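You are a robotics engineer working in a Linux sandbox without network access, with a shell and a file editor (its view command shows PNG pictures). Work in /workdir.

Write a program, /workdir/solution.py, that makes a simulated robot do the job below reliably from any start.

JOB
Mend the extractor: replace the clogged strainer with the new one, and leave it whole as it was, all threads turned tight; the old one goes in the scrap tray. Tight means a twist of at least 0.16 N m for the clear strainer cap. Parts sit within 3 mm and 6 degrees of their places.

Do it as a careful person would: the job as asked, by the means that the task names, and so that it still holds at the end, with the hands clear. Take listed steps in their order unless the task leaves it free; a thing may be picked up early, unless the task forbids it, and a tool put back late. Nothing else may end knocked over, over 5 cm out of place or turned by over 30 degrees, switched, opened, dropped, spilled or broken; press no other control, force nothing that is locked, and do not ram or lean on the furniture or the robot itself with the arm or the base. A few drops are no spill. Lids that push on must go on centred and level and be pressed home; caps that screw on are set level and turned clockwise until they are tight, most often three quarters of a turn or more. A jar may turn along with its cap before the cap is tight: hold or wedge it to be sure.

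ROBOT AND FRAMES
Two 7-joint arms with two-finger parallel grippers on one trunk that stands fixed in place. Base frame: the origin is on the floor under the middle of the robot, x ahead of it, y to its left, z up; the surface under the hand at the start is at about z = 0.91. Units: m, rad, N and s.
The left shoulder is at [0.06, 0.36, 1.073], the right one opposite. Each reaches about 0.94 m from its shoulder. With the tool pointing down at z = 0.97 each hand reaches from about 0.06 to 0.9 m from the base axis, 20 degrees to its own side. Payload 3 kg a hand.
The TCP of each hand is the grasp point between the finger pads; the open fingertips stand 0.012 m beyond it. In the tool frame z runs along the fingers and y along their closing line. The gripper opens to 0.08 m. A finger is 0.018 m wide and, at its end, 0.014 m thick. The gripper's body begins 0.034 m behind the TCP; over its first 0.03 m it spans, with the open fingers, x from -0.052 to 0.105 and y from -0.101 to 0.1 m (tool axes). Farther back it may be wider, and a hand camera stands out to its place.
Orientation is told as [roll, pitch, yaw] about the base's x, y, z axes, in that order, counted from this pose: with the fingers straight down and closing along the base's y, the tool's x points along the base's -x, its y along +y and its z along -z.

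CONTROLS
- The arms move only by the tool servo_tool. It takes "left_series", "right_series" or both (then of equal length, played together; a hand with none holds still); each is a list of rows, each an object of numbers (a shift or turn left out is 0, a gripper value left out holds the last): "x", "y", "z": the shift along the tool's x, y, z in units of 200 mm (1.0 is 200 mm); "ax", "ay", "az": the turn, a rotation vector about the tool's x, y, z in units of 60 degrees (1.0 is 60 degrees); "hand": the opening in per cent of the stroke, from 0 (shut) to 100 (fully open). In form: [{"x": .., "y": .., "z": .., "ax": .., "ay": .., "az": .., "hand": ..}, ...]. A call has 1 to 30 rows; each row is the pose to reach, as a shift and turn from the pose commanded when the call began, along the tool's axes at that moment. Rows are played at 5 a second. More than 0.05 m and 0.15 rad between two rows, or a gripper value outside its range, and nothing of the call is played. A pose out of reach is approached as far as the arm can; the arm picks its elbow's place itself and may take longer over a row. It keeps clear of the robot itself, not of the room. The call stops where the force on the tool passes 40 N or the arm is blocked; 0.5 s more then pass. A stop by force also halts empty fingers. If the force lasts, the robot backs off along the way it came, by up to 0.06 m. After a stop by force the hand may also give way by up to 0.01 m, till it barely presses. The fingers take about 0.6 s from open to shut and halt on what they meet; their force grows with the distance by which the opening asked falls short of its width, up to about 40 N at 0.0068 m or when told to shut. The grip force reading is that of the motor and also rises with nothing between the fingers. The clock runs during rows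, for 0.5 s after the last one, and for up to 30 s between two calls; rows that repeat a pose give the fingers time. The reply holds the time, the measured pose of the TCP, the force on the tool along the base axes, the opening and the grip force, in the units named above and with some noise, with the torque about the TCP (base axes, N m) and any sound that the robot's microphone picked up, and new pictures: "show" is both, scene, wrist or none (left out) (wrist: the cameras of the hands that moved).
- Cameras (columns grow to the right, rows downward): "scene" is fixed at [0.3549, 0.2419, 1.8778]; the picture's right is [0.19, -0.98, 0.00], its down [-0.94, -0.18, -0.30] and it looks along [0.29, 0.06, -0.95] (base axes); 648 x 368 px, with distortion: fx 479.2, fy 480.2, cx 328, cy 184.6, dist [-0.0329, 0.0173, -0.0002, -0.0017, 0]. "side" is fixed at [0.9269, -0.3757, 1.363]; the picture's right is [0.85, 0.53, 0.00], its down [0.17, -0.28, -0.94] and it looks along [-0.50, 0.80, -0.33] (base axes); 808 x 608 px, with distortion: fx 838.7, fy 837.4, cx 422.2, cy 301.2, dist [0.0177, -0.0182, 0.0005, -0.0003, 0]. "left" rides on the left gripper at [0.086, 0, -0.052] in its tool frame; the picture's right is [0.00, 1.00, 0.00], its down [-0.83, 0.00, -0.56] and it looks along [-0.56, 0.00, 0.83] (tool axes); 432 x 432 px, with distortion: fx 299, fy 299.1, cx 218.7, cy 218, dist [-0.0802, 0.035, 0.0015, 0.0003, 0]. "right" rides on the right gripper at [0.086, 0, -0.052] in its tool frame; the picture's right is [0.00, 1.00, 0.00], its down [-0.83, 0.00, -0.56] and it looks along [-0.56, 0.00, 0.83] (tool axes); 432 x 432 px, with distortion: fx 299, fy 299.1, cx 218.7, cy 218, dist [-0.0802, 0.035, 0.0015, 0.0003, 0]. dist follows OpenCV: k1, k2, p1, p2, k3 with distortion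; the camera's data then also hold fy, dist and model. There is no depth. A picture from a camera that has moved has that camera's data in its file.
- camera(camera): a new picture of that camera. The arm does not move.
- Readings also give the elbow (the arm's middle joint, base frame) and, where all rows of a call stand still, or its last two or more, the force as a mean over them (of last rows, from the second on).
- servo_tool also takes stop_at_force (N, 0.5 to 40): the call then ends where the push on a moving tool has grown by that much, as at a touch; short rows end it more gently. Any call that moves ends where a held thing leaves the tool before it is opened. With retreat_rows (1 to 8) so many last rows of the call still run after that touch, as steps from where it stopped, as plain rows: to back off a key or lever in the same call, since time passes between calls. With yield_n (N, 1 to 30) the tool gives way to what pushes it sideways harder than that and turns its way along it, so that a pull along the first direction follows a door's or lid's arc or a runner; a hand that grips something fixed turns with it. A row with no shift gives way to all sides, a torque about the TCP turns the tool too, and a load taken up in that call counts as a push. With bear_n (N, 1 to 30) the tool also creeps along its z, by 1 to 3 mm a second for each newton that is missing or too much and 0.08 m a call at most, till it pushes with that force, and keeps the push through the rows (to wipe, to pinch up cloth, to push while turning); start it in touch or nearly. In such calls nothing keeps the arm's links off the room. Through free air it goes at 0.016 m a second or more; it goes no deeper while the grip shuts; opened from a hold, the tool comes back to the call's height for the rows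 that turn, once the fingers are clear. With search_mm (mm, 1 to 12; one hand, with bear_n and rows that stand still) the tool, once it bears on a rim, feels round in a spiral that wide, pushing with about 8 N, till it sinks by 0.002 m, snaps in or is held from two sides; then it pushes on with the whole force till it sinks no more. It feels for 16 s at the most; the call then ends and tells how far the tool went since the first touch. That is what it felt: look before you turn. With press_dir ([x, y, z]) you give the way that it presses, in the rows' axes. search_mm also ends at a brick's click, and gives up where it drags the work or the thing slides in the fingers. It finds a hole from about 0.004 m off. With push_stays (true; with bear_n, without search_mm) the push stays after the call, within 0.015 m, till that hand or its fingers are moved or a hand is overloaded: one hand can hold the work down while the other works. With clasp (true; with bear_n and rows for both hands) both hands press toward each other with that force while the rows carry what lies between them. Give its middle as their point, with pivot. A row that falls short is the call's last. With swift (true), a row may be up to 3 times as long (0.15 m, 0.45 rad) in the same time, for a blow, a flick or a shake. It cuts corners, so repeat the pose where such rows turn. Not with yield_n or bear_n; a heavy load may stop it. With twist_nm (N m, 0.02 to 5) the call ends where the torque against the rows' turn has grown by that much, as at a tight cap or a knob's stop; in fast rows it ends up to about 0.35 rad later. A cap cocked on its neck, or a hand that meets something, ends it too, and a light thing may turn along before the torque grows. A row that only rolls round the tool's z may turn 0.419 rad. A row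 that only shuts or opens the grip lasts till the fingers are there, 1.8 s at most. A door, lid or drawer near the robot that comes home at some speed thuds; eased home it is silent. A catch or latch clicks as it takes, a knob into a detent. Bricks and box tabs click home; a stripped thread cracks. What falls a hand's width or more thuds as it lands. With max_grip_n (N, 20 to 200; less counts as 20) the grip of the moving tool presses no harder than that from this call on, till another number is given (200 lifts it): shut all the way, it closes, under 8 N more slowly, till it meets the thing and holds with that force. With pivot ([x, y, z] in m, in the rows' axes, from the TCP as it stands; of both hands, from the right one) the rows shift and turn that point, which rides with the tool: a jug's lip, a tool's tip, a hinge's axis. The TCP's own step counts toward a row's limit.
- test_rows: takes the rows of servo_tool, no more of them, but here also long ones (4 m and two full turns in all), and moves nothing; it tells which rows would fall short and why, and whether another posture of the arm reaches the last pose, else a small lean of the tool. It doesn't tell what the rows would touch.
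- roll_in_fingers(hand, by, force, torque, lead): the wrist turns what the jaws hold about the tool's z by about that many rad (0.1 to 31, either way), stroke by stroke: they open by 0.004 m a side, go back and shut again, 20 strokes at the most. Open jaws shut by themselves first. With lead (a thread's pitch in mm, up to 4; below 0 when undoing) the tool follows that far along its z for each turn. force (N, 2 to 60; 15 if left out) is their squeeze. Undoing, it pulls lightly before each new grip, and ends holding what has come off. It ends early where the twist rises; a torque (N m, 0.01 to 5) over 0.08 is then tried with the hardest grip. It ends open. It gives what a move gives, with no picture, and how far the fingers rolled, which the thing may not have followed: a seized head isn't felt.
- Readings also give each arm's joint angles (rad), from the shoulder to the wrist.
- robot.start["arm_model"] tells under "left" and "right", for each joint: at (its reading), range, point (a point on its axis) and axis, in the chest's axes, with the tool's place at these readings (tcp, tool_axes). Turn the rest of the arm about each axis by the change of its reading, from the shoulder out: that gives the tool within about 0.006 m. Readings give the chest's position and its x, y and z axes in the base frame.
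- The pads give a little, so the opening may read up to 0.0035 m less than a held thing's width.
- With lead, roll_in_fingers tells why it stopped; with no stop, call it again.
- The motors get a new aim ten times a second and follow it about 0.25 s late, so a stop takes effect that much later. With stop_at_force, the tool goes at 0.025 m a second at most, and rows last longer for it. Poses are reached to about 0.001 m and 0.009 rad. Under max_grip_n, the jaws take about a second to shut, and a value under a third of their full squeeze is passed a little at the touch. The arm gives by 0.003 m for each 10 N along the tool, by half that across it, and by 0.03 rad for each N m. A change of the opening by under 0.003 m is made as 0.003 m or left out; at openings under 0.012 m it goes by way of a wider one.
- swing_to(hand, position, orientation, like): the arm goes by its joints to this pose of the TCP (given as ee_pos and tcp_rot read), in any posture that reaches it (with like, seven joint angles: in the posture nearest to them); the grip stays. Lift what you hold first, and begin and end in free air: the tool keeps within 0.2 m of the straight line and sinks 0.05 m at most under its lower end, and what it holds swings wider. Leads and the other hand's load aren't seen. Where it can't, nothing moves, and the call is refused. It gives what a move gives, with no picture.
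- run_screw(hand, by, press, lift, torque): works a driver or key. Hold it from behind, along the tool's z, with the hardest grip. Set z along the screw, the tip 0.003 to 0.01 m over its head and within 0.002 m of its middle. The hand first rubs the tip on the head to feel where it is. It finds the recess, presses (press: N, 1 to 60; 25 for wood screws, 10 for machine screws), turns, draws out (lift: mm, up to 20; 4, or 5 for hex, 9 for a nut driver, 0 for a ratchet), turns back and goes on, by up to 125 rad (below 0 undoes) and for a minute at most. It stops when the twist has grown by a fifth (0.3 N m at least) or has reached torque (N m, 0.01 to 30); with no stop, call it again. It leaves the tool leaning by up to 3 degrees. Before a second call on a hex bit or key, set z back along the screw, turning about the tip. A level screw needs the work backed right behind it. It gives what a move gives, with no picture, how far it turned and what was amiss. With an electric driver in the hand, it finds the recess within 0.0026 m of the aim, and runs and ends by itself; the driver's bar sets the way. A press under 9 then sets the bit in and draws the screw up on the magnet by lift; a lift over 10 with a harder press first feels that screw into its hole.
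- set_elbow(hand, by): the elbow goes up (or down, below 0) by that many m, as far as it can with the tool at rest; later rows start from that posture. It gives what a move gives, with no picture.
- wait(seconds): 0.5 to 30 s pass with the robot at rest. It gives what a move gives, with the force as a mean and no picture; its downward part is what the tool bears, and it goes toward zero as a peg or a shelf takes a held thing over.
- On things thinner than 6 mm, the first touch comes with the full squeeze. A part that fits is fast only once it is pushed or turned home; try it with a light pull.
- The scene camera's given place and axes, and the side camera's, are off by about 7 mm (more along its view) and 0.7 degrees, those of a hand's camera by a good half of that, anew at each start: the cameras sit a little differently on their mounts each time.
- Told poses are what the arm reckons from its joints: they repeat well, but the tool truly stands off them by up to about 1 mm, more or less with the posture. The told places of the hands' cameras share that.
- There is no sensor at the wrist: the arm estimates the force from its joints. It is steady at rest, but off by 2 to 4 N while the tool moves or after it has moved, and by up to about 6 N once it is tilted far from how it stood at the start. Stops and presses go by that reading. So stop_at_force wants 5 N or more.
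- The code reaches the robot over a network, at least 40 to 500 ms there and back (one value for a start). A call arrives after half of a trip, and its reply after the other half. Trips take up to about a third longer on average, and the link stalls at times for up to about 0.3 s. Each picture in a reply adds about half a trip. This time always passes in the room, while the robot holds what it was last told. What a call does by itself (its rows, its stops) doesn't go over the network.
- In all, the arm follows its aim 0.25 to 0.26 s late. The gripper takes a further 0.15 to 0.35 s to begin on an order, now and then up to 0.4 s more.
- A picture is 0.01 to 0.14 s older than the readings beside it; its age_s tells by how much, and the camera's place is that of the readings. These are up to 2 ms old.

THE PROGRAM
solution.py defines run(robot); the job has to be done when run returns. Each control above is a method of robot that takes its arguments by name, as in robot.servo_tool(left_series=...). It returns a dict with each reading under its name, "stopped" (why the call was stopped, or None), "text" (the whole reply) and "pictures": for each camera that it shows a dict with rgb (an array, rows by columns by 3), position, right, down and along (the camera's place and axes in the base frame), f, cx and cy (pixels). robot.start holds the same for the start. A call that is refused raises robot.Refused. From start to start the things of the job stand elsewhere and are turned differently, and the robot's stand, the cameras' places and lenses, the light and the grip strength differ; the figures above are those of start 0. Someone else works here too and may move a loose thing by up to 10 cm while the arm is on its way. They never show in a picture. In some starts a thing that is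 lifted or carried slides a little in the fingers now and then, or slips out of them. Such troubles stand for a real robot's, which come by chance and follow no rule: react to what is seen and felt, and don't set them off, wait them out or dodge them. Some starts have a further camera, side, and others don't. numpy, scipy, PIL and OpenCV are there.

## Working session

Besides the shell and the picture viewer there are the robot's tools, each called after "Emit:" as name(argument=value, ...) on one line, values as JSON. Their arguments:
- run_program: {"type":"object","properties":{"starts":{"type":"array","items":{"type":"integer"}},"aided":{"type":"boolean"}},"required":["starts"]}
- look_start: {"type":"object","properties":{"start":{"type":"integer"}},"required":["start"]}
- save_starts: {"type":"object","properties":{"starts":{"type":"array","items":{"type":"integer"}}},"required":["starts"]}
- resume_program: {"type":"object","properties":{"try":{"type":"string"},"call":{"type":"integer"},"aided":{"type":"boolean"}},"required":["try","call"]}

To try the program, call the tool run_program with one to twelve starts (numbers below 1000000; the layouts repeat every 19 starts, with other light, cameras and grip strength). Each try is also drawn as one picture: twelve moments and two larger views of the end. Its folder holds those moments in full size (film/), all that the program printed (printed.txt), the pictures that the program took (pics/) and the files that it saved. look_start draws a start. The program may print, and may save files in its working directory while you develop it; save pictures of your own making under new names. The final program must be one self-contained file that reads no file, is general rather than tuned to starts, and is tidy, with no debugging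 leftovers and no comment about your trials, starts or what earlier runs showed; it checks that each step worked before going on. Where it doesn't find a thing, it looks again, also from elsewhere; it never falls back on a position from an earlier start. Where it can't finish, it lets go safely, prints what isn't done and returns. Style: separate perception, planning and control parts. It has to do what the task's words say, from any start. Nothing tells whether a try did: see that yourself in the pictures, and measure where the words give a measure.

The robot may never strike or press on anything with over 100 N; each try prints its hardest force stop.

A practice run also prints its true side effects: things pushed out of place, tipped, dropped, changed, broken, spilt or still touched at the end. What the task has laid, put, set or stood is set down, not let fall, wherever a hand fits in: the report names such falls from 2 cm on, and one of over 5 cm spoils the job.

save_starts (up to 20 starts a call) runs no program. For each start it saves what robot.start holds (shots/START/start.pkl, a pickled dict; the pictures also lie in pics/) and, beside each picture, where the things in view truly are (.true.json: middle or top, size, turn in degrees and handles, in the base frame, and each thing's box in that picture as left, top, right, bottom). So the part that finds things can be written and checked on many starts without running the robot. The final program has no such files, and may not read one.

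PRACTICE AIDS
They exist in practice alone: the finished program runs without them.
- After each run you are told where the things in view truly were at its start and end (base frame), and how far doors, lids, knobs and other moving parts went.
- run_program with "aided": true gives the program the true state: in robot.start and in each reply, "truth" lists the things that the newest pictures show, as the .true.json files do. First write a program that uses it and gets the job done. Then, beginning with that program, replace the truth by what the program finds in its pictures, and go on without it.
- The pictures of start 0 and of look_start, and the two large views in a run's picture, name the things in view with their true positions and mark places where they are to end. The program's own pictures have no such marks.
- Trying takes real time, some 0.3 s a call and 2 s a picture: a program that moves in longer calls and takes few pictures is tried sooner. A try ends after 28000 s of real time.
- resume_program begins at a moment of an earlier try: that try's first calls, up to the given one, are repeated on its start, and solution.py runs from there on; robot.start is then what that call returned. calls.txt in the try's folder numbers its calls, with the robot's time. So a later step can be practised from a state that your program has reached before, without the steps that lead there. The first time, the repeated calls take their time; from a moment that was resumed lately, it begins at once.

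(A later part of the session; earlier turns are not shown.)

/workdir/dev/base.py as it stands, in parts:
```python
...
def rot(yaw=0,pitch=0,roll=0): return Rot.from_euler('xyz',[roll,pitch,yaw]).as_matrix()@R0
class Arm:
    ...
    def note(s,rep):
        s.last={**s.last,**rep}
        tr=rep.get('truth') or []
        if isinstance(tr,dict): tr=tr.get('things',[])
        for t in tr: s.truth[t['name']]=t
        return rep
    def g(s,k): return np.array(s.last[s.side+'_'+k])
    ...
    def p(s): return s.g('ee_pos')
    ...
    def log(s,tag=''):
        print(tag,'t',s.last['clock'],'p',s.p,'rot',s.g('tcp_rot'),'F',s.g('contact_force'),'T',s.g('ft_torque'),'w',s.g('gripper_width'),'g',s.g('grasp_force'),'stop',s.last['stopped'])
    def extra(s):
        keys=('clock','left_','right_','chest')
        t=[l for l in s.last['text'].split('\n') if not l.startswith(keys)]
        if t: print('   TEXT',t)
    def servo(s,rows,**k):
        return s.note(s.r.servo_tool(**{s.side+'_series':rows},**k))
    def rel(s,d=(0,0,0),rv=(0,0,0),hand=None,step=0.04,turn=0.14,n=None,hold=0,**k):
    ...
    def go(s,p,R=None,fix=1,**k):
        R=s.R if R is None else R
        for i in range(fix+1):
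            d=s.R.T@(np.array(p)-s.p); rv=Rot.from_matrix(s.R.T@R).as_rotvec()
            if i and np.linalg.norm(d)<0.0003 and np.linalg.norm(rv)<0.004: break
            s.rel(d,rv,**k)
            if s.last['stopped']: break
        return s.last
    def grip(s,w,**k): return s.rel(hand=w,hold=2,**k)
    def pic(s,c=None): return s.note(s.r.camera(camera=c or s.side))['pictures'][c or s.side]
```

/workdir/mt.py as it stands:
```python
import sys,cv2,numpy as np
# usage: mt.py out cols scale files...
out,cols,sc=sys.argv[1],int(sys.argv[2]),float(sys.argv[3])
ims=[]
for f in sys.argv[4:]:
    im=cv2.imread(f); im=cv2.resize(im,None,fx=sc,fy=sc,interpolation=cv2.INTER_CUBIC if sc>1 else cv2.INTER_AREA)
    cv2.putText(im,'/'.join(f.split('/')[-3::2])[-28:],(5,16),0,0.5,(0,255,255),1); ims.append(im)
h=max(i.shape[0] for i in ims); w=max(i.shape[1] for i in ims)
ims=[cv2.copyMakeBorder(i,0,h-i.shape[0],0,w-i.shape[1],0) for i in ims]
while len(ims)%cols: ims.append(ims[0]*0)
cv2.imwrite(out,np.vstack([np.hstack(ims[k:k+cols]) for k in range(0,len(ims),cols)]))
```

View /workdir/v/a.png

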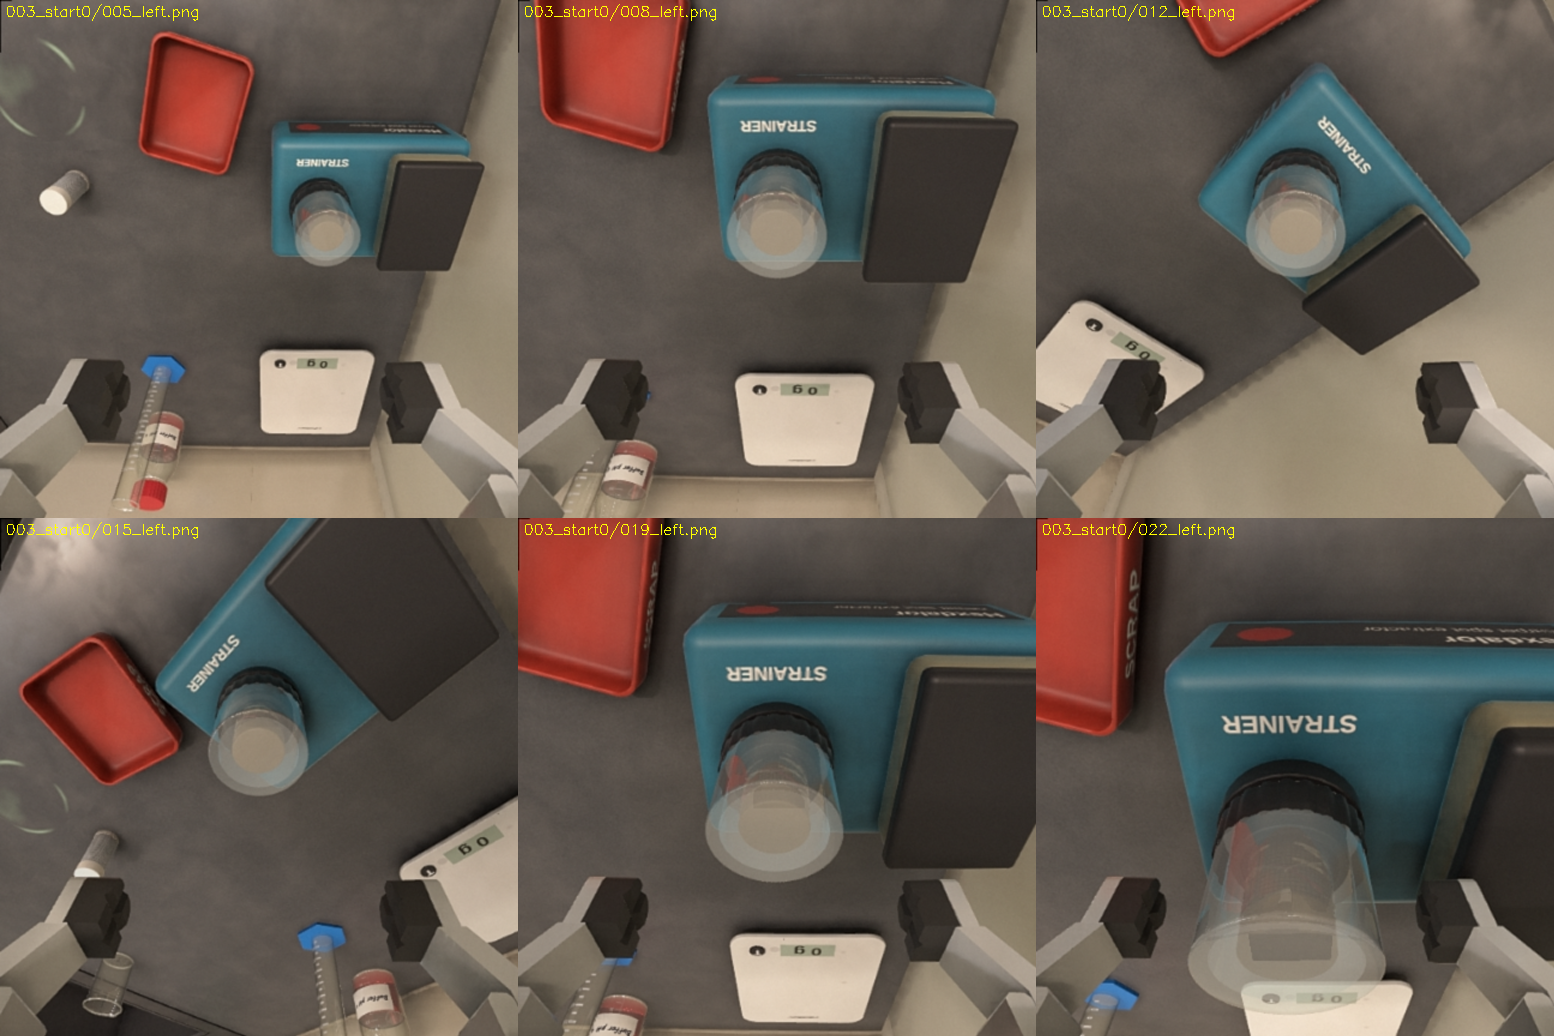

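```bash
cd /workdir; cat > dev/cam.py <<'E'
import json,cv2,numpy as np
np.set_printoptions(precision=4,suppress=True,linewidth=200)
def load(f):
    d=json.load(open(f.replace('.png','.json'))); d={k:(np.array(v) if isinstance(v,list) else v) for k,v in d.items()}
    d['rgb']=cv2.imread(f)[:,:,::-1].copy(); return d
def K(c): return np.array([[c['f'],0,c['cx']],[0,c['fy'],c['cy']],[0,0,1]])
def ray(c,uv):
    n=cv2.undistortPoints(np.array(uv,float).reshape(-1,1,2),K(c),c['dist'])[:,0]
    return n[:,:1]*c['right']+n[:,1:]*c['down']+c['along']
def onz(c,uv,z):
    r=ray(c,uv); return c['position']+r*((z-c['position'][2])/r[:,2])[:,None]
def proj(c,P):
    Q=(np.array(P,float).reshape(-1,3)-c['position'])@np.array([c['right'],c['down'],c['along']]).T
    return cv2.projectPoints(Q,np.zeros(3),np.zeros(3),K(c),c['dist'])[0][:,0]
E
python3 -c "
from dev.cam import *
c=load('runs/003_start0/pics/005_left.png')
print(onz(c,np.array([[505,0],[420,300],[385,430],[270,447],[20,447]])/1.2,0.91))
print('tank',onz(c,np.array([[394,161],[484,163],[452,270],[377,270]])/1.2,1.018))
c=load('start0/pics/000_left.png')
print(onz(c,np.array([[302,208],[100,205]]),0.91))
"
cat > dev/e2.py <<'E'
def show(L,*ks): print({k:(v.get('centre'),v['yaw'],v.get('tilt')) for k,v in L.truth.items() if any(a in k for a in ks)})
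def run(robot):
    L=Arm(robot,'left')
    L.log('s')
    for i in range(6):
        L.note(robot.roll_in_fingers(hand='left',by=-3.0,force=30,lead=-3)); L.log('roll'); L.extra(); L.pic(); show(L,'cap','extr','clog')
        if L.g('gripper_width')<0.051: break
E
cat dev/base.py dev/e2.py > solution.py; sed -n 14,22p runs/003_start0/calls.txt
```

```text
[[ 0.5227  0.5973  0.91  ]
 [ 0.8519  0.6036  0.91  ]
 [ 1.1657  0.6197  0.91  ]
 [ 1.222   0.4076  0.91  ]
 [ 1.2366 -0.0918  0.91  ]]
tank [[0.628  0.4888 1.018 ]
 [0.6282 0.5572 1.018 ]
 [0.7258 0.5613 1.018 ]
 [0.7258 0.4933 1.018 ]]
[[0.4804 0.5933 0.91  ]
 [0.4756 0.3176 0.91  ]]
14 17.9 s servo_tool
15 19.1 s servo_tool
16 19.3 s camera
17 20.7 s servo_tool
18 21.6 s servo_tool
19 21.9 s camera
20 23.9 s servo_tool
21 24.1 s camera
22 25.6 s servo_tool
```

Emit:
resume_program(try="runs/003_start0", call=19, aided=true)

```text
start 0: the program ran to its end; ended at 156 s after 10 calls; force stops 0; side effects: ex cap is still touched; picture: runs/004_start0/film.png
truly, at the start (base frame, m): strainer middle [0.685, 0.184, 0.938], turned 168.0 degrees; clear strainer cap middle [0.68, 0.442, 1.02], turned -90.0 degrees; clogged strainer middle [0.68, 0.442, 1.013], turned -90.0 degrees; scrap top [0.607, 0.327, 0.914], turned 162.0 degrees; extractor middle [0.68, 0.485, 0.964], turned -90.0 degrees; scrap tray middle [0.607, 0.327, 0.922], turned 162.0 degrees
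truly, at the end (base frame, m): strainer middle [0.685, 0.184, 0.938], turned 168.0 degrees; clear strainer cap middle [0.679, 0.441, 1.035], turned 20.0 degrees; clogged strainer middle [0.68, 0.442, 1.013], turned -90.0 degrees; scrap top [0.607, 0.327, 0.914], turned 162.0 degrees; extractor middle [0.68, 0.485, 0.964], turned -90.0 degrees; scrap tray middle [0.607, 0.327, 0.922], turned 162.0 degrees; kitchen scale tare button middle [0.964, 0.415, 0.929], slid to -0.0 (shut 0.0, open 0.002); top wide drawer middle [0.722, 0.275, 0.752], slid to 0.0 (shut 0.0, open 0.42); medium measuring cylinder middle [1.0, 0.23, 1.01], turned -90.0 degrees; kitchen scale middle [1.05, 0.47, 0.919], turned -90.0 degrees
truly, parts that move: kitchen scale tare button slides from 0 (shut) to 2 (open) mm: -0 at the start, -0 to -0 on the way, -0 at the end; top wide drawer slides from 0 (shut) to 420 (open) mm: 0 at the start, 0 to 0 on the way, 0 at the end
s t 21.9 p [0.6803 0.4422 1.0318] rot [ 0.009 -0.002 -0.002] F [-3.5  0.3  1.2] T [-0.14 -0.38 -0.04] w 0.08 g 0.1 stop None
roll t 53.8 p [0.6801 0.4423 1.0338] rot [ 0.012 -0.007  0.89 ] F [-0.3  0.7  1.7] T [-0.14  0.03  0.01] w 0.0753 g 0.2 stop None
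   TEXT ['fingers rolled: -3.002', 'strokes: 4']
{'clear strainer cap': ([0.68, 0.442, 1.022], 82.0, 0), 'clogged strainer': ([0.68, 0.442, 1.013], -90.0, 0), 'extractor': ([0.68, 0.485, 0.964], -90.0, 0)}
roll t 75.0 p [0.6797 0.4421 1.0357] rot [ 0.021 -0.009  1.798] F [-0.8  0.8  0.2] T [-0.25 -0.07  0.12] w 0.0753 g 0.0 stop None
   TEXT ['fingers rolled: -3.002', 'strokes: 2']
{'clear strainer cap': ([0.68, 0.442, 1.024], -106.0, 0), 'clogged strainer': ([0.68, 0.442, 1.013], -90.0, 0), 'extractor': ([0.68, 0.485, 0.964], -90.0, 0)}
roll t 106.2 p [0.6795 0.4427 1.0372] rot [0.01  0.005 1.662] F [-3.   0.2  0.2] T [-0.04 -0.32  0.02] w 0.0741 g 0.0 stop None
   TEXT ['fingers rolled: -3.002', 'strokes: 3']
{'clear strainer cap': ([0.68, 0.442, 1.026], 67.0, 0), 'clogged strainer': ([0.68, 0.442, 1.013], -90.0, 0), 'extractor': ([0.68, 0.485, 0.964], -90.0, 0)}
roll t 137.6 p [0.6795 0.4417 1.0395] rot [-0.009  0.01   1.532] F [ 0.  -0.2  1.8] T [-0.05  0.07  0.08] w 0.0741 g 0.1 stop None
   TEXT ['fingers rolled: -3.002', 'strokes: 3']
{'clear strainer cap': ([0.68, 0.442, 1.028], -120.0, 0), 'clogged strainer': ([0.68, 0.442, 1.013], -90.0, 0), 'extractor': ([0.68, 0.485, 0.964], -90.0, 0)}
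roll t 155.5 p [0.6789 0.4414 1.046 ] rot [-0.007  0.008  1.885] F [ 1.2 -0.8 -0.3] T [-0.14  0.17  0.03] w 0.0499 g 27.6 stop it has come off its thread and is still held
   TEXT ['fingers rolled: -2.443', 'strokes: 2', 'stopped: it has come off its thread and is still held']
{'clear strainer cap': ([0.679, 0.441, 1.035], 20.0, 1), 'clogged strainer': ([0.68, 0.442, 1.013], -90.0, 0), 'extractor': ([0.68, 0.485, 0.964], -90.0, 0)}
```

```bash
cd /workdir; tail -3 runs/004_start0/calls.txt; cat > dev/e3.py <<'E'
def show(L,*ks): print({k:(v.get('centre'),v['yaw'],v.get('tilt')) for k,v in L.truth.items() if any(a in k for a in ks)})
def run(robot):
    L=Arm(robot,'left')
    L.note(robot.wait(seconds=0.5)); L.log('s')
    c=np.array([0.68,0.442,0])
    L.go(c+[0,0,1.11],rot(1.885),step=0.015); L.log('up'); L.pic()
    L.go([0.80,0.28,1.11],rot(0)); L.pic()
    L.go([0.80,0.28,0.955]); L.log('low')
    L.rel([0,0,0.02],stop_at_force=6,step=0.003); L.log('touch'); L.extra()
    L.note(robot.wait(seconds=0.5)); L.log('w')
    L.grip(0.08); L.go([0.80,0.28,1.03]); L.pic(); show(L,'cap')
    L.go([0.78,0.28,1.12],fix=0)
    L.go(c+[0,0,1.12],rot(0)); L.pic()
    L.go(c+[0,0,1.07],rot(0)); L.pic(); L.pic('side')
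    L.go(c+[0,0,1.030],rot(0),step=0.02); L.pic()
    L.grip(0,max_grip_n=20); L.log('grip'); L.grip(0);L.log('grip'); L.pic()
    for i in range(14):
        L.rel([0,0,-0.002],hold=2); L.log('pull'); L.extra()
    L.pic(); show(L,'clog')
    L.go(c+[0,0,1.09]); L.pic(); L.pic('side')
    L.go([0.607,0.327,1.09]); L.go([0.607,0.327,0.966]); L.pic()
    L.rel([0,0,0.02],stop_at_force=6,step=0.003); L.log('touch'); L.extra()
    L.grip(0.06); L.go([0.607,0.327,1.08]); L.pic()
    L.go(c+[0,0,1.08],rot(0)); L.pic()
    L.go(c+[0.06,0,1.06],rot(0)); L.pic(); L.pic('side')
    show(L,'clog','cap')
E
cat dev/base.py dev/e3.py > solution.py
```

```text
27 137.8 s camera
28 155.5 s roll_in_fingers
29 155.8 s camera
```

Emit:
resume_program(try="runs/004_start0", call=28, aided=true)

```text
start 0: the program ran to its end; ended at 228 s after 64 calls; force stops 0; side effects: none; picture: runs/005_start0/film.png
truly, at the start (base frame, m): strainer middle [0.685, 0.184, 0.938], turned 168.0 degrees; clear strainer cap middle [0.68, 0.442, 1.02], turned -90.0 degrees; clogged strainer middle [0.68, 0.442, 1.013], turned -90.0 degrees; scrap top [0.607, 0.327, 0.914], turned 162.0 degrees; extractor middle [0.68, 0.485, 0.964], turned -90.0 degrees; scrap tray middle [0.607, 0.327, 0.922], turned 162.0 degrees
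truly, at the end (base frame, m): strainer middle [0.685, 0.184, 0.938], turned 168.0 degrees; clear strainer cap middle [0.801, 0.28, 0.935], turned -88.0 degrees; clogged strainer middle [0.606, 0.327, 0.942], turned -90.0 degrees; scrap top [0.607, 0.327, 0.914], turned 162.0 degrees; extractor middle [0.68, 0.485, 0.964], turned -90.0 degrees; scrap tray middle [0.607, 0.327, 0.922], turned 162.0 degrees; kitchen scale tare button middle [0.964, 0.415, 0.929], slid to -0.0 (shut 0.0, open 0.002); kitchen scale middle [1.05, 0.47, 0.919], turned -90.0 degrees; medium measuring cylinder middle [1.0, 0.23, 1.01], turned -90.0 degrees; top wide drawer middle [0.722, 0.275, 0.752], slid to 0.0 (shut 0.0, open 0.42)
truly, parts that move: kitchen scale tare button slides from 0 (shut) to 2 (open) mm: -0 at the start, -0 to -0 on the way, -0 at the end; top wide drawer slides from 0 (shut) to 420 (open) mm: 0 at the start, 0 to 0 on the way, 0 at the end; middle wide drawer slides from 0 (shut) to 420 (open) mm: 0 at the start, 0 to 0 on the way, 0 at the end
l's z of: [3.665, -2.269]"]
pull t 199.5 p [0.6807 0.4421 1.0434] rot [-0.002  0.003  0.   ] F [-0.3 -0.7  1.5] T [ 0.01 -0.12  0.03] w 0.0269 g 20.2 stop None
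   TEXT ["left joints allow a turn about the tool's z of: [3.665, -2.269]"]
pull t 200.8 p [0.6806 0.4421 1.0456] rot [-0.002  0.003  0.   ] F [1.1 0.4 0.4] T [-0.23  0.21  0.11] w 0.0269 g 19.6 stop None
   TEXT ["left joints allow a turn about the tool's z of: [3.491, -2.269]"]
pull t 202.2 p [0.6806 0.4421 1.0475] rot [-0.002  0.003  0.   ] F [-0.4  0.7 -0.5] T [-0.17 -0.04  0.08] w 0.0269 g 20.0 stop None
   TEXT ["left joints allow a turn about the tool's z of: [3.491, -2.269]"]
pull t 203.5 p [0.6804 0.442  1.0495] rot [-0.002  0.003  0.   ] F [-1.1 -0.7 -0.2] T [-0.11 -0.07  0.13] w 0.0269 g 20.3 stop None
   TEXT ["left joints allow a turn about the tool's z of: [3.491, -2.269]"]
pull t 204.8 p [0.6804 0.4422 1.0516] rot [-0.002  0.003  0.   ] F [-2.6  1.   1.7] T [-0.28 -0.22  0.09] w 0.0269 g 20.2 stop None
   TEXT ["left joints allow a turn about the tool's z of: [3.491, -2.269]"]
pull t 206.1 p [0.6806 0.4424 1.0537] rot [-0.002  0.003  0.   ] F [-1.8 -0.8  1.5] T [-0.14 -0.16  0.06] w 0.0269 g 19.6 stop None
   TEXT ["left joints allow a turn about the tool's z of: [3.491, -2.269]"]
pull t 207.4 p [0.6806 0.4421 1.0555] rot [-0.002  0.003  0.   ] F [-0.6 -0.7  1.5] T [-0.11  0.    0.22] w 0.0269 g 19.7 stop None
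   TEXT ["left joints allow a turn about the tool's z of: [3.491, -2.269]"]
pull t 208.8 p [0.6806 0.4422 1.0578] rot [-0.002  0.003  0.   ] F [-0.6 -0.8  2.9] T [-0.12 -0.09  0.04] w 0.0269 g 19.6 stop None
   TEXT ["left joints allow a turn about the tool's z of: [3.491, -2.269]"]
{'clogged strainer': ([0.679, 0.442, 1.041], -90.0, 0)}
touch t 217.9 p [0.6074 0.3268 0.959 ] rot [-0.002  0.003  0.   ] F [-1.4 -3.   1.3] T [ 0.12 -0.18  0.18] w 0.0269 g 19.4 stop stopped in row 5 (left hand): the force on the tool changed by as much as was asked; the commanded pose now lies on the row's line, as far along as the tool got
   TEXT ["left joints allow a turn about the tool's z of: [3.665, -1.92]", "stopped in row 5 (left hand): the force on the tool changed by as much as was asked; the commanded pose now lies on the row's line, as far along as the tool got"]
{'clear strainer cap': ([0.801, 0.28, 0.935], -88.0, 0), 'clogged strainer': ([0.606, 0.327, 0.942], -90.0, 0), 'red-capped buffer bottle': ([1.15, 0.21, 0.979], -98.0, 0), 'reagent bottle cap': ([1.15, 0.21, 1.04], -98.0, 0)}
```

```bash
cd /workdir; grep -v TEXT runs/005_start0/printed.txt | cut -c1-190| head -16; ls runs/005_start0/pics | grep png | tr '\n' ' '; P=$(ls runs/005_start0/pics/*left.png | tail -12); python3 mt.py v/a.png 4 1 $P; grep -c . runs/005_start0/calls.txt
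```

```text
s t 156.8 p [0.6791 0.4415 1.0457] rot [-0.007  0.009  1.885] F [ 1.3 -0.8 -0.3] T [-0.13  0.18  0.04] w 0.0495 g 39.6 stop None
up t 159.6 p [0.6804 0.4417 1.111 ] rot [0.    0.    1.885] F [0.7 0.3 0.4] T [-0.09  0.    0.16] w 0.0499 g 40.5 stop None
low t 167.4 p [0.8    0.2798 0.9562] rot [-0.002 -0.002 -0.004] F [-0.4  0.3  0.2] T [-0.11 -0.06  0.  ] w 0.0499 g 39.7 stop None
touch t 169.5 p [0.8005 0.2797 0.9462] rot [ 0.    -0.009 -0.002] F [-0.5  0.8  0.9] T [-0.24 -0.07  0.15] w 0.0499 g 40.1 stop stopped in row 7 (left hand): the force on the tool changed by
w t 170.7 p [0.8005 0.2796 0.9464] rot [-0.002  0.    -0.002] F [-1.2  0.3  2.9] T [-0.31 -0.09  0.14] w 0.0499 g 39.8 stop None
{'clear strainer cap': ([0.801, 0.28, 0.935], -88.0, 0), 'red-capped buffer bottle': ([1.15, 0.21, 0.979], -98.0, 0), 'reagent bottle cap': ([1.15, 0.21, 1.04], -98.0, 0)}
grip t 188.5 p [0.6807 0.4421 1.0301] rot [-0.002  0.003  0.   ] F [-1.5 -0.8 -0.5] T [-0.03 -0.18  0.21] w 0.0269 g 20.2 stop None
grip t 189.8 p [0.6807 0.4421 1.0301] rot [-0.002  0.003  0.   ] F [-1.6 -0.8 -0.5] T [-0.03 -0.19  0.22] w 0.0269 g 20.2 stop None
pull t 191.5 p [0.6805 0.442  1.0314] rot [-0.002  0.003  0.   ] F [-2.  -1.3  0.1] T [ 0.01 -0.12  0.18] w 0.0269 g 19.5 stop None
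pull t 192.8 p [0.6804 0.4421 1.0335] rot [-0.002  0.003  0.   ] F [-1.3 -0.9  1.5] T [ 0.04 -0.08  0.14] w 0.0269 g 19.6 stop None
pull t 194.2 p [0.6805 0.4423 1.0355] rot [-0.002  0.003  0.   ] F [-0.4 -0.8  1.3] T [-0.08 -0.05  0.08] w 0.0269 g 20.0 stop None
pull t 195.5 p [0.6806 0.4421 1.0377] rot [-0.002  0.003  0.   ] F [ 0.1 -0.4  0. ] T [-0.27 -0.04  0.09] w 0.0269 g 20.1 stop None
pull t 196.8 p [0.6805 0.4421 1.0398] rot [-0.002  0.003  0.   ] F [-1.  -1.5  1.1] T [ 0.   -0.17  0.03] w 0.0269 g 20.0 stop None
pull t 198.2 p [0.6806 0.4422 1.0415] rot [-0.002  0.003  0.   ] F [-1.4 -1.6  1.6] T [-0.07 -0.16  0.06] w 0.0269 g 19.4 stop None
pull t 199.5 p [0.6807 0.4421 1.0434] rot [-0.002  0.003  0.   ] F [-0.3 -0.7  1.5] T [ 0.01 -0.12  0.03] w 0.0269 g 20.2 stop None
pull t 200.8 p [0.6806 0.4421 1.0456] rot [-0.002  0.003  0.   ] F [1.1 0.4 0.4] T [-0.23  0.21  0.11] w 0.0269 g 19.6 stop None
043_left.png 047_left.png 056_left.png 060_left.png 063_left.png 064_side.png 068_left.png 071_left.png 088_left.png 090_left.png 091_side.png 097_left.png 102_left.png 105_left.png 109_left.png 110_side.png 92
```

View /workdir/v/a.png

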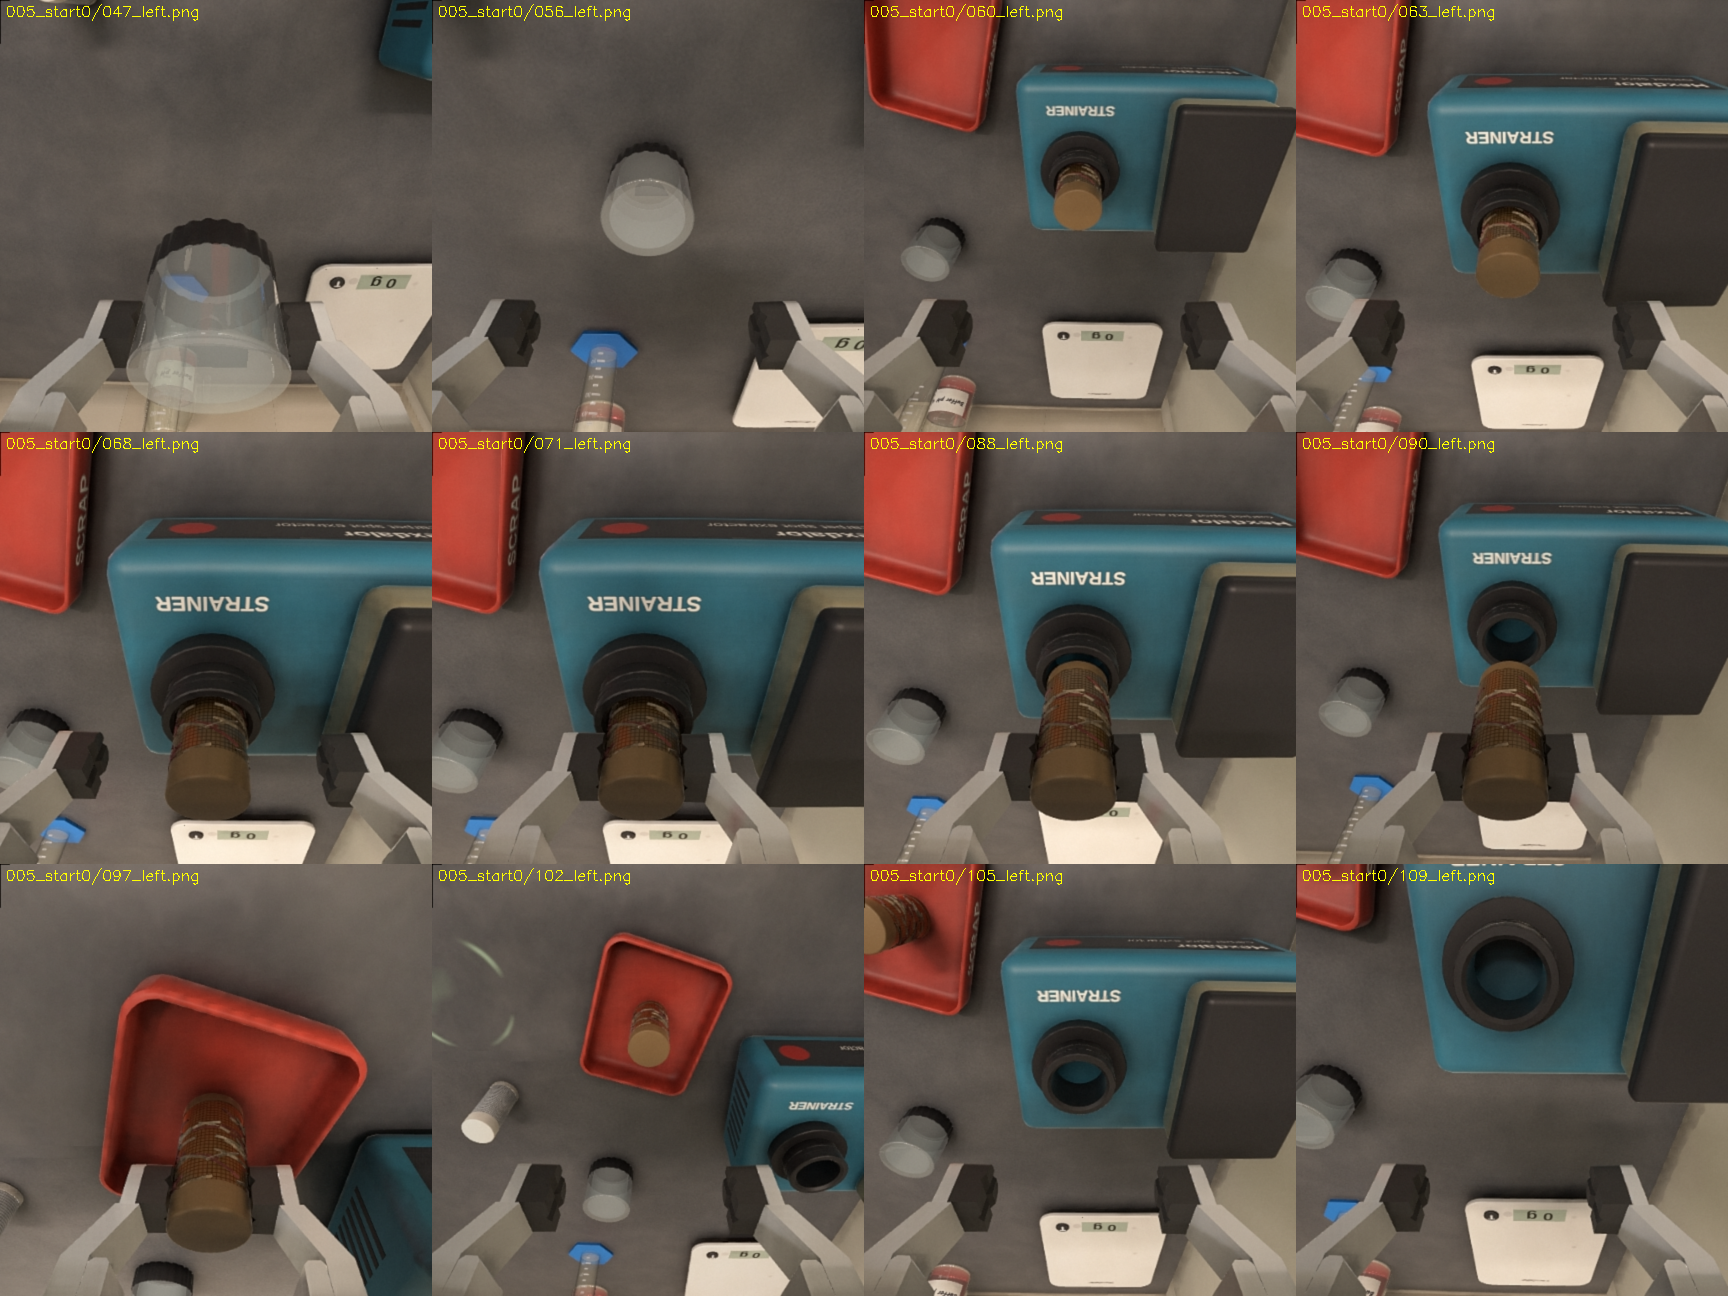

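```bash
cd /workdir; cat > dev/e4.py <<'E'
def show(L,*ks): print({k:(v.get('centre'),v['yaw'],v.get('tilt')) for k,v in L.truth.items() if any(a in k for a in ks)})
def run(robot):
    L=Arm(robot,'left')
    L.note(robot.wait(seconds=0.5)); L.log('s')
    c=np.array([0.68,0.442,0]); s=np.array([0.685,0.184,0]); k=np.array([0.801,0.28,0])
    L.go(c+[0,0,1.1],fix=0); L.go(s+[0,0,1.08],fix=0); L.pic(); L.go(s+[0,0,1.0]); L.pic()
    L.go(s+[0,0,0.955]); L.pic(); L.grip(0,max_grip_n=20); L.log('grip'); L.go(s+[0,0,1.07],fix=0); L.pic()
    L.go(c+[0,0,1.07]); L.pic()
    L.rel([0,0,0.045],stop_at_force=6,step=0.003); L.log('touch'); L.pic()
    L.grip(0.06); L.go(c+[0,0,1.07]); L.pic(); show(L,'strainer')
    L.go(k+[0,0,1.07],hand=0.08); L.go(k+[0,0,0.947]); L.grip(0,max_grip_n=200); L.log('grip')
    L.go(k+[0,0,1.10],fix=0); L.go(c+[0,0,1.10],rot(1.5)); L.pic()
    L.rel([0,0,0.075],stop_at_force=6,step=0.003); L.log('touch'); L.pic(); show(L,'strainer')
    for i in range(8):
        L.rel(rv=[0,0,0.35],bear_n=5); L.log('turn'); L.extra(); show(L,'cap')
E
cat dev/base.py dev/e4.py > solution.py
```

```text
(no output)
```

Emit:
resume_program(try="runs/005_start0", call=92, aided=true)

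```text
start 0: the program ran to its end; ended at 286 s after 41 calls; force stops 0; side effects: ex cap is still touched; picture: runs/006_start0/film.png
truly, at the start (base frame, m): strainer middle [0.685, 0.184, 0.938], turned 168.0 degrees; clear strainer cap middle [0.68, 0.442, 1.02], turned -90.0 degrees; clogged strainer middle [0.68, 0.442, 1.013], turned -90.0 degrees; scrap top [0.607, 0.327, 0.914], turned 162.0 degrees; extractor middle [0.68, 0.485, 0.964], turned -90.0 degrees; scrap tray middle [0.607, 0.327, 0.922], turned 162.0 degrees
truly, at the end (base frame, m): strainer middle [0.68, 0.442, 1.013], turned 169.0 degrees; clear strainer cap middle [0.68, 0.442, 1.027], turned -163.0 degrees; clogged strainer middle [0.606, 0.327, 0.942], turned -90.0 degrees; scrap top [0.607, 0.327, 0.914], turned 162.0 degrees; extractor middle [0.68, 0.485, 0.964], turned -90.0 degrees; scrap tray middle [0.607, 0.327, 0.922], turned 162.0 degrees; kitchen scale tare button middle [0.964, 0.415, 0.929], slid to -0.0 (shut 0.0, open 0.002); top wide drawer middle [0.722, 0.275, 0.752], slid to 0.0 (shut 0.0, open 0.42); medium measuring cylinder middle [1.0, 0.23, 1.01], turned -90.0 degrees; kitchen scale middle [1.05, 0.47, 0.919], turned -90.0 degrees
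truly, parts that move: kitchen scale tare button slides from 0 (shut) to 2 (open) mm: -0 at the start, -0 to -0 on the way, -0 at the end; top wide drawer slides from 0 (shut) to 420 (open) mm: 0 at the start, 0 to 0 on the way, 0 at the end; middle wide drawer slides from 0 (shut) to 420 (open) mm: 0 at the start, 0 to 0 on the way, 0 at the end
9 g 40.1 stop None
   TEXT ["left joints allow a turn about the tool's z of: [4.712, -1.047]"]
{'clear strainer cap': ([0.681, 0.442, 1.034], -22.0, 0), 'red-capped buffer bottle': ([1.15, 0.21, 0.979], -98.0, 0)}
turn t 277.8 p [0.6796 0.4418 1.0415] rot [-0.003  0.007  0.799] F [-2.6 -1.   3.3] T [-0.21  0.05  0.13] w 0.0499 g 39.7 stop None
   TEXT ["left joints allow a turn about the tool's z of: [4.363, -1.396]"]
{'clear strainer cap': ([0.68, 0.442, 1.028], -43.0, 0), 'red-capped buffer bottle': ([1.15, 0.21, 0.979], -98.0, 0)}
turn t 279.2 p [0.6797 0.4418 1.0413] rot [-0.003  0.007  0.454] F [-5.  -1.9  5.6] T [-0.1  -0.14  0.15] w 0.0499 g 40.5 stop None
   TEXT ["left joints allow a turn about the tool's z of: [4.014, -1.745]"]
{'clear strainer cap': ([0.68, 0.442, 1.028], -62.0, 0), 'red-capped buffer bottle': ([1.15, 0.21, 0.979], -98.0, 0)}
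turn t 280.6 p [0.6796 0.4418 1.041 ] rot [-0.003  0.005  0.1  ] F [-5.4 -1.1  3.5] T [-0.03  0.05  0.16] w 0.0499 g 40.5 stop None
   TEXT ["left joints allow a turn about the tool's z of: [3.665, -2.094]"]
{'clear strainer cap': ([0.68, 0.442, 1.028], -83.0, 0), 'red-capped buffer bottle': ([1.15, 0.21, 0.979], -98.0, 0)}
turn t 281.9 p [0.6796 0.4417 1.0412] rot [-0.004  0.003 -0.25 ] F [-5.9 -1.5  4.6] T [-0.17 -0.1   0.16] w 0.0499 g 39.2 stop None
   TEXT ["left joints allow a turn about the tool's z of: [3.316, -2.443]"]
{'clear strainer cap': ([0.68, 0.442, 1.028], -103.0, 0), 'red-capped buffer bottle': ([1.15, 0.21, 0.979], -98.0, 0)}
turn t 283.2 p [0.6797 0.4417 1.041 ] rot [-0.005  0.003 -0.597] F [-6.2 -2.7  4.3] T [ 0.   -0.21  0.12] w 0.0499 g 40.0 stop None
   TEXT ["left joints allow a turn about the tool's z of: [2.967, -2.793]"]
{'clear strainer cap': ([0.68, 0.442, 1.028], -123.0, 0), 'red-capped buffer bottle': ([1.15, 0.21, 0.979], -98.0, 0)}
turn t 284.6 p [0.6796 0.4417 1.0407] rot [-0.005  0.002 -0.944] F [-4.2 -0.2  3.4] T [-0.19  0.04  0.11] w 0.0499 g 40.2 stop None
   TEXT ["left joints allow a turn about the tool's z of: [2.618, -3.142]"]
{'clear strainer cap': ([0.68, 0.442, 1.027], -142.0, 0), 'red-capped buffer bottle': ([1.15, 0.21, 0.979], -98.0, 0)}
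turn t 285.9 p [0.6797 0.4416 1.0402] rot [-0.005  0.002 -1.297] F [-7.9 -2.1  2.9] T [-0.14 -0.29  0.07] w 0.0499 g 40.0 stop None
   TEXT ["left joints allow a turn about the tool's z of: [2.269, -3.491]"]
{'clear strainer cap': ([0.68, 0.442, 1.027], -163.0, 0), 'red-capped buffer bottle': ([1.15, 0.21, 0.979], -98.0, 0)}
```

```bash
cd /workdir; ls runs; grep -v TEXT runs/006_start0/printed.txt | cut -c1-210| head -10; tail -2 runs/006_start0/calls.txt; P=$(ls runs/006_start0/pics/*left.png | tail -9); python3 mt.py v/a.png 5 0.85 $P
```

```text
002_start0
003_start0
004_start0
005_start0
006_start0
s t 229.5 p [0.7396 0.4425 1.06  ] rot [-0.003  0.     0.   ] F [-2.4 -2.2  1.4] T [ 0.08 -0.19  0.26] w 0.0601 g 0.0 stop None
grip t 241.3 p [0.6853 0.1839 0.9546] rot [0.    0.002 0.002] F [-1.2  0.1  2.9] T [-0.2  -0.12  0.1 ] w 0.0265 g 20.3 stop None
touch t 250.7 p [0.6804 0.4423 1.0297] rot [0.    0.002 0.002] F [-2.  -1.9  0.8] T [ 0.08 -0.21  0.21] w 0.0265 g 19.4 stop stopped in row 15 (left hand): the force on the tool changed by as much as was asked;
{'strainer': ([0.68, 0.442, 1.013], 169.0, 0), 'clear strainer cap': ([0.801, 0.28, 0.935], -88.0, 0), 'clogged strainer': ([0.606, 0.327, 0.942], -90.0, 0)}
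grip t 264.2 p [0.8003 0.2794 0.9464] rot [0.    0.002 0.003] F [-2.7 -1.7 -1.6] T [-0.01 -0.07  0.02] w 0.0499 g 39.8 stop None
touch t 274.8 p [0.681  0.4428 1.0474] rot [-0.004  0.003  1.506] F [-2.2 -0.5  0.9] T [-0.1  -0.21  0.12] w 0.0499 g 40.1 stop stopped in row 20 (left hand): the force on the tool changed by as much as was ask
{'strainer': ([0.68, 0.442, 1.013], 169.0, 0), 'clear strainer cap': ([0.681, 0.442, 1.036], -2.0, 0), 'clogged strainer': ([0.606, 0.327, 0.942], -90.0, 0)}
turn t 276.5 p [0.6804 0.4422 1.046 ] rot [0.    0.007 1.157] F [-2.  -0.6 -0.9] T [-0.08 -0.14  0.09] w 0.0499 g 40.1 stop None
{'clear strainer cap': ([0.681, 0.442, 1.034], -22.0, 0), 'red-capped buffer bottle': ([1.15, 0.21, 0.979], -98.0, 0)}
turn t 277.8 p [0.6796 0.4418 1.0415] rot [-0.003  0.007  0.799] F [-2.6 -1.   3.3] T [-0.21  0.05  0.13] w 0.0499 g 39.7 stop None
132 284.6 s servo_tool
133 285.9 s servo_tool
```

View /workdir/v/a.png

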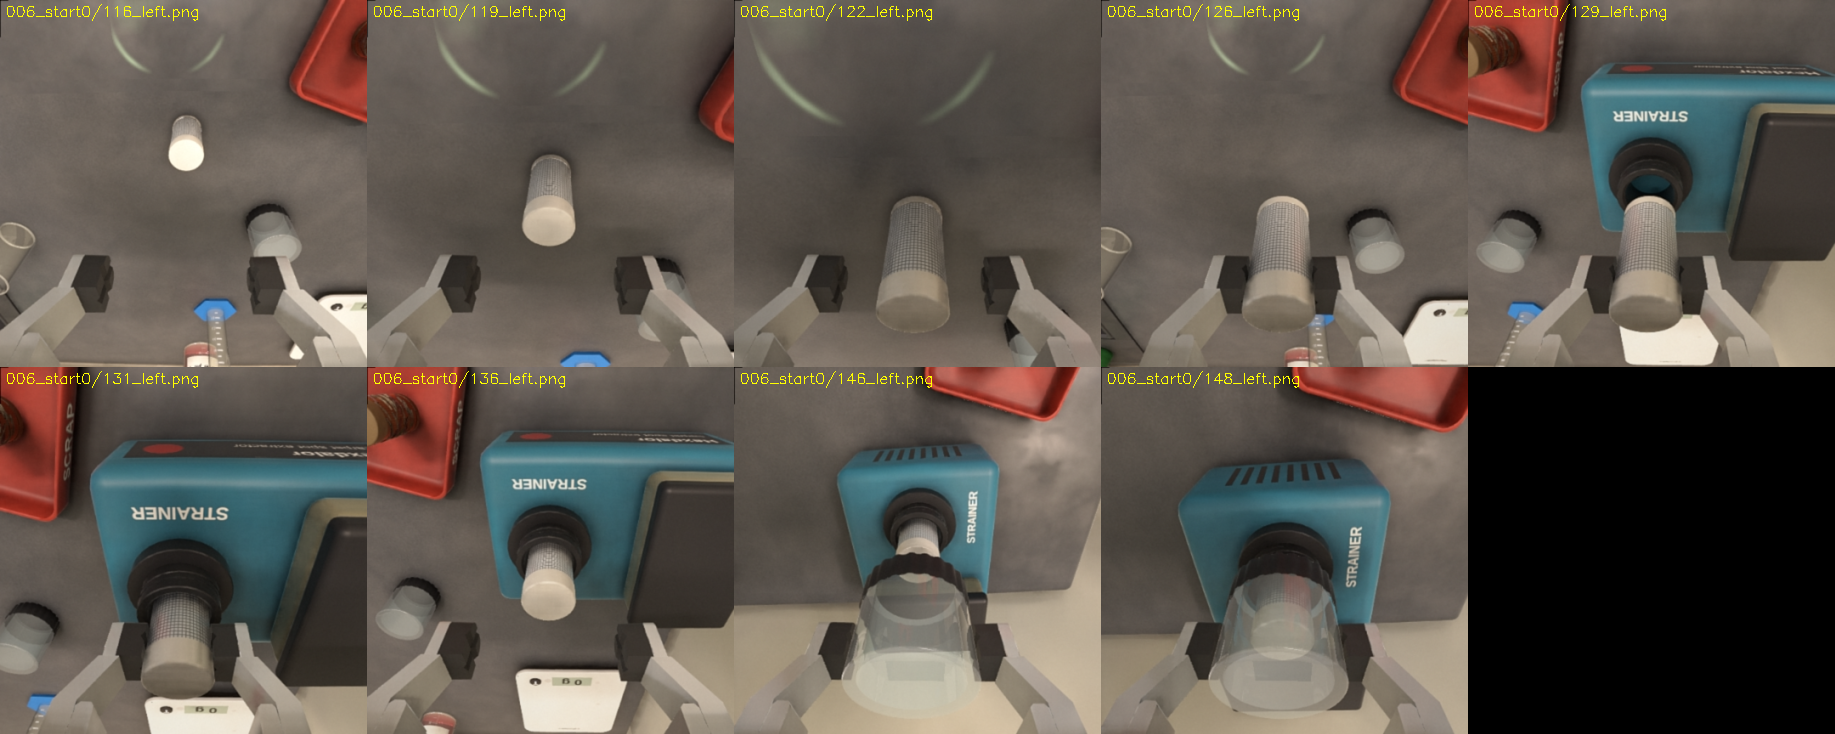

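```bash
cd /workdir; cat > dev/e5.py <<'E'
def show(L):
    t=L.truth['clear strainer cap']; e=L.truth.get('extractor',{})
    return t['centre'],t['yaw'],e.get('centre'),e.get('yaw')
def lg(L,tag):
    print(tag,'z %.4f yaw %.3f'%(L.p[2],L.g('tcp_rot')[2]),'F',L.g('contact_force'),'Tz',L.g('ft_torque')[2],show(L),(L.last['stopped'] or '')[:90], [l for l in L.last['text'].split('\n') if 'sound' in l or 'hear' in l])
def run(robot):
    L=Arm(robot,'left')
    L.note(robot.wait(seconds=0.5)); L.pic(); lg(L,'s')
    c=np.array([0.68,0.442,0])
    for k in range(5):
        L.grip(0.066); L.go(c+[0,0,L.p[2]],rot(1.4)); L.grip(0); lg(L,'grip')
        n=14; rows=[dict(az=0.2*i/1.0472,z=0.2*i/6.283*0.004/0.2) for i in range(1,n+1)]
        L.servo(rows,twist_nm=0.25); lg(L,'stroke')
        if L.last['stopped']: break
    for i in range(16):
        L.rel(rv=[0,0,0.03],hold=2); lg(L,'more')
E
cat dev/base.py dev/e5.py > solution.py
```

```text
(no output)
```

Emit:
resume_program(try="runs/006_start0", call=133, aided=true)

```text
start 0: the program ran to its end; ended at 361 s after 38 calls; force stops 0; side effects: ex cap is still touched; picture: runs/007_start0/film.png
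truly, at the start (base frame, m): strainer middle [0.685, 0.184, 0.938], turned 168.0 degrees; clear strainer cap middle [0.68, 0.442, 1.02], turned -90.0 degrees; clogged strainer middle [0.68, 0.442, 1.013], turned -90.0 degrees; scrap top [0.607, 0.327, 0.914], turned 162.0 degrees; extractor middle [0.68, 0.485, 0.964], turned -90.0 degrees; scrap tray middle [0.607, 0.327, 0.922], turned 162.0 degrees
truly, at the end (base frame, m): strainer middle [0.68, 0.445, 1.013], turned 159.0 degrees; clear strainer cap middle [0.679, 0.444, 1.02], turned -47.0 degrees; clogged strainer middle [0.606, 0.327, 0.942], turned -90.0 degrees; scrap top [0.607, 0.327, 0.914], turned 162.0 degrees; extractor middle [0.687, 0.487, 0.964], turned -100.0 degrees; scrap tray middle [0.607, 0.327, 0.922], turned 162.0 degrees; kitchen scale tare button middle [0.964, 0.415, 0.929], slid to -0.0 (shut 0.0, open 0.002); top wide drawer middle [0.722, 0.275, 0.752], slid to 0.0 (shut 0.0, open 0.42); kitchen scale middle [1.05, 0.47, 0.919], turned -90.0 degrees; medium measuring cylinder middle [1.0, 0.23, 1.01], turned -90.0 degrees
truly, parts that move: kitchen scale tare button slides from 0 (shut) to 2 (open) mm: -0 at the start, -0 to -0 on the way, -0 at the end; top wide drawer slides from 0 (shut) to 420 (open) mm: 0 at the start, 0 to 0 on the way, 0 at the end; middle wide drawer slides from 0 (shut) to 420 (open) mm: 0 at the start, 0 to 0 on the way, 0 at the end
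.0368 yaw -1.406 F [-2.1 -0.5  0.2] Tz 0.05 ([0.68, 0.441, 1.024], -124.0, [0.68, 0.484, 0.964], -90.0)  []
grip z 1.0371 yaw 1.398 F [-2.4  0.2  2.6] Tz 0.1 ([0.68, 0.441, 1.024], -124.0, [0.68, 0.484, 0.964], -90.0)  []
stroke z 1.0350 yaw -1.408 F [-0.1 -3.1  1.7] Tz 0.17 ([0.68, 0.441, 1.022], 75.0, [0.68, 0.484, 0.964], -90.0)  []
grip z 1.0349 yaw 1.398 F [-2.   0.9  2.6] Tz 0.09 ([0.68, 0.441, 1.022], 75.0, [0.68, 0.484, 0.964], -90.0)  []
stroke z 1.0339 yaw -0.421 F [-2.   0.3  0.9] Tz -0.16 ([0.68, 0.441, 1.021], -29.0, [0.68, 0.484, 0.964], -90.0) stopped in row 11 (left hand): the torque grew by the amount asked; the commanded pose is  []
more z 1.0339 yaw -0.433 F [-1.2 -0.5  1.3] Tz 0.28 ([0.68, 0.441, 1.021], -29.0, [0.68, 0.484, 0.964], -90.0)  []
more z 1.0338 yaw -0.463 F [-2.   1.8  0.8] Tz 0.34 ([0.68, 0.441, 1.021], -31.0, [0.68, 0.484, 0.964], -90.0)  []
more z 1.0338 yaw -0.494 F [-2.3  1.5  1.5] Tz 0.42 ([0.68, 0.441, 1.021], -33.0, [0.68, 0.484, 0.964], -90.0)  []
more z 1.0338 yaw -0.524 F [-2.2  1.8  1.4] Tz 0.34 ([0.68, 0.441, 1.021], -34.0, [0.68, 0.484, 0.964], -90.0)  []
more z 1.0338 yaw -0.557 F [-2.  -0.2  0.9] Tz 0.37 ([0.68, 0.441, 1.021], -36.0, [0.68, 0.484, 0.964], -90.0)  []
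more z 1.0338 yaw -0.572 F [-1.3 -0.9  1.6] Tz 0.76 ([0.68, 0.441, 1.02], -37.0, [0.68, 0.484, 0.964], -90.0)  []
more z 1.0338 yaw -0.593 F [ 0.2 -1.9  1.6] Tz 1.04 ([0.68, 0.441, 1.02], -37.0, [0.68, 0.484, 0.964], -90.0)  []
more z 1.0338 yaw -0.635 F [ 0.9 -1.3  2.2] Tz 0.58 ([0.68, 0.441, 1.02], -37.0, [0.68, 0.484, 0.964], -90.0)  []
more z 1.0338 yaw -0.651 F [-1.2  0.9  2.7] Tz 1.0 ([0.68, 0.441, 1.02], -37.0, [0.68, 0.484, 0.964], -90.0)  []
more z 1.0338 yaw -0.681 F [-4.   0.4  1.2] Tz 1.28 ([0.679, 0.442, 1.02], -39.0, [0.68, 0.485, 0.964], -92.0)  []
more z 1.0338 yaw -0.709 F [-6.1  0.2  1.2] Tz 1.46 ([0.679, 0.442, 1.02], -40.0, [0.681, 0.485, 0.964], -93.0)  []
more z 1.0339 yaw -0.736 F [-6.1 -0.2  0.8] Tz 1.16 ([0.679, 0.443, 1.02], -41.0, [0.682, 0.486, 0.964], -94.0)  []
more z 1.0339 yaw -0.764 F [-4.3  2.5  1.5] Tz 1.07 ([0.679, 0.443, 1.02], -42.0, [0.683, 0.486, 0.964], -95.0)  []
more z 1.0338 yaw -0.794 F [-1.4  3.4  0.3] Tz 1.29 ([0.679, 0.444, 1.02], -44.0, [0.684, 0.487, 0.964], -97.0)  []
more z 1.0337 yaw -0.827 F [-5.6  4.2  1.1] Tz 1.36 ([0.679, 0.444, 1.02], -46.0, [0.685, 0.486, 0.964], -99.0)  []
more z 1.0337 yaw -0.857 F [-4.4  2.9  0.6] Tz 1.1 ([0.679, 0.444, 1.02], -47.0, [0.687, 0.487, 0.964], -100.0)  []
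```

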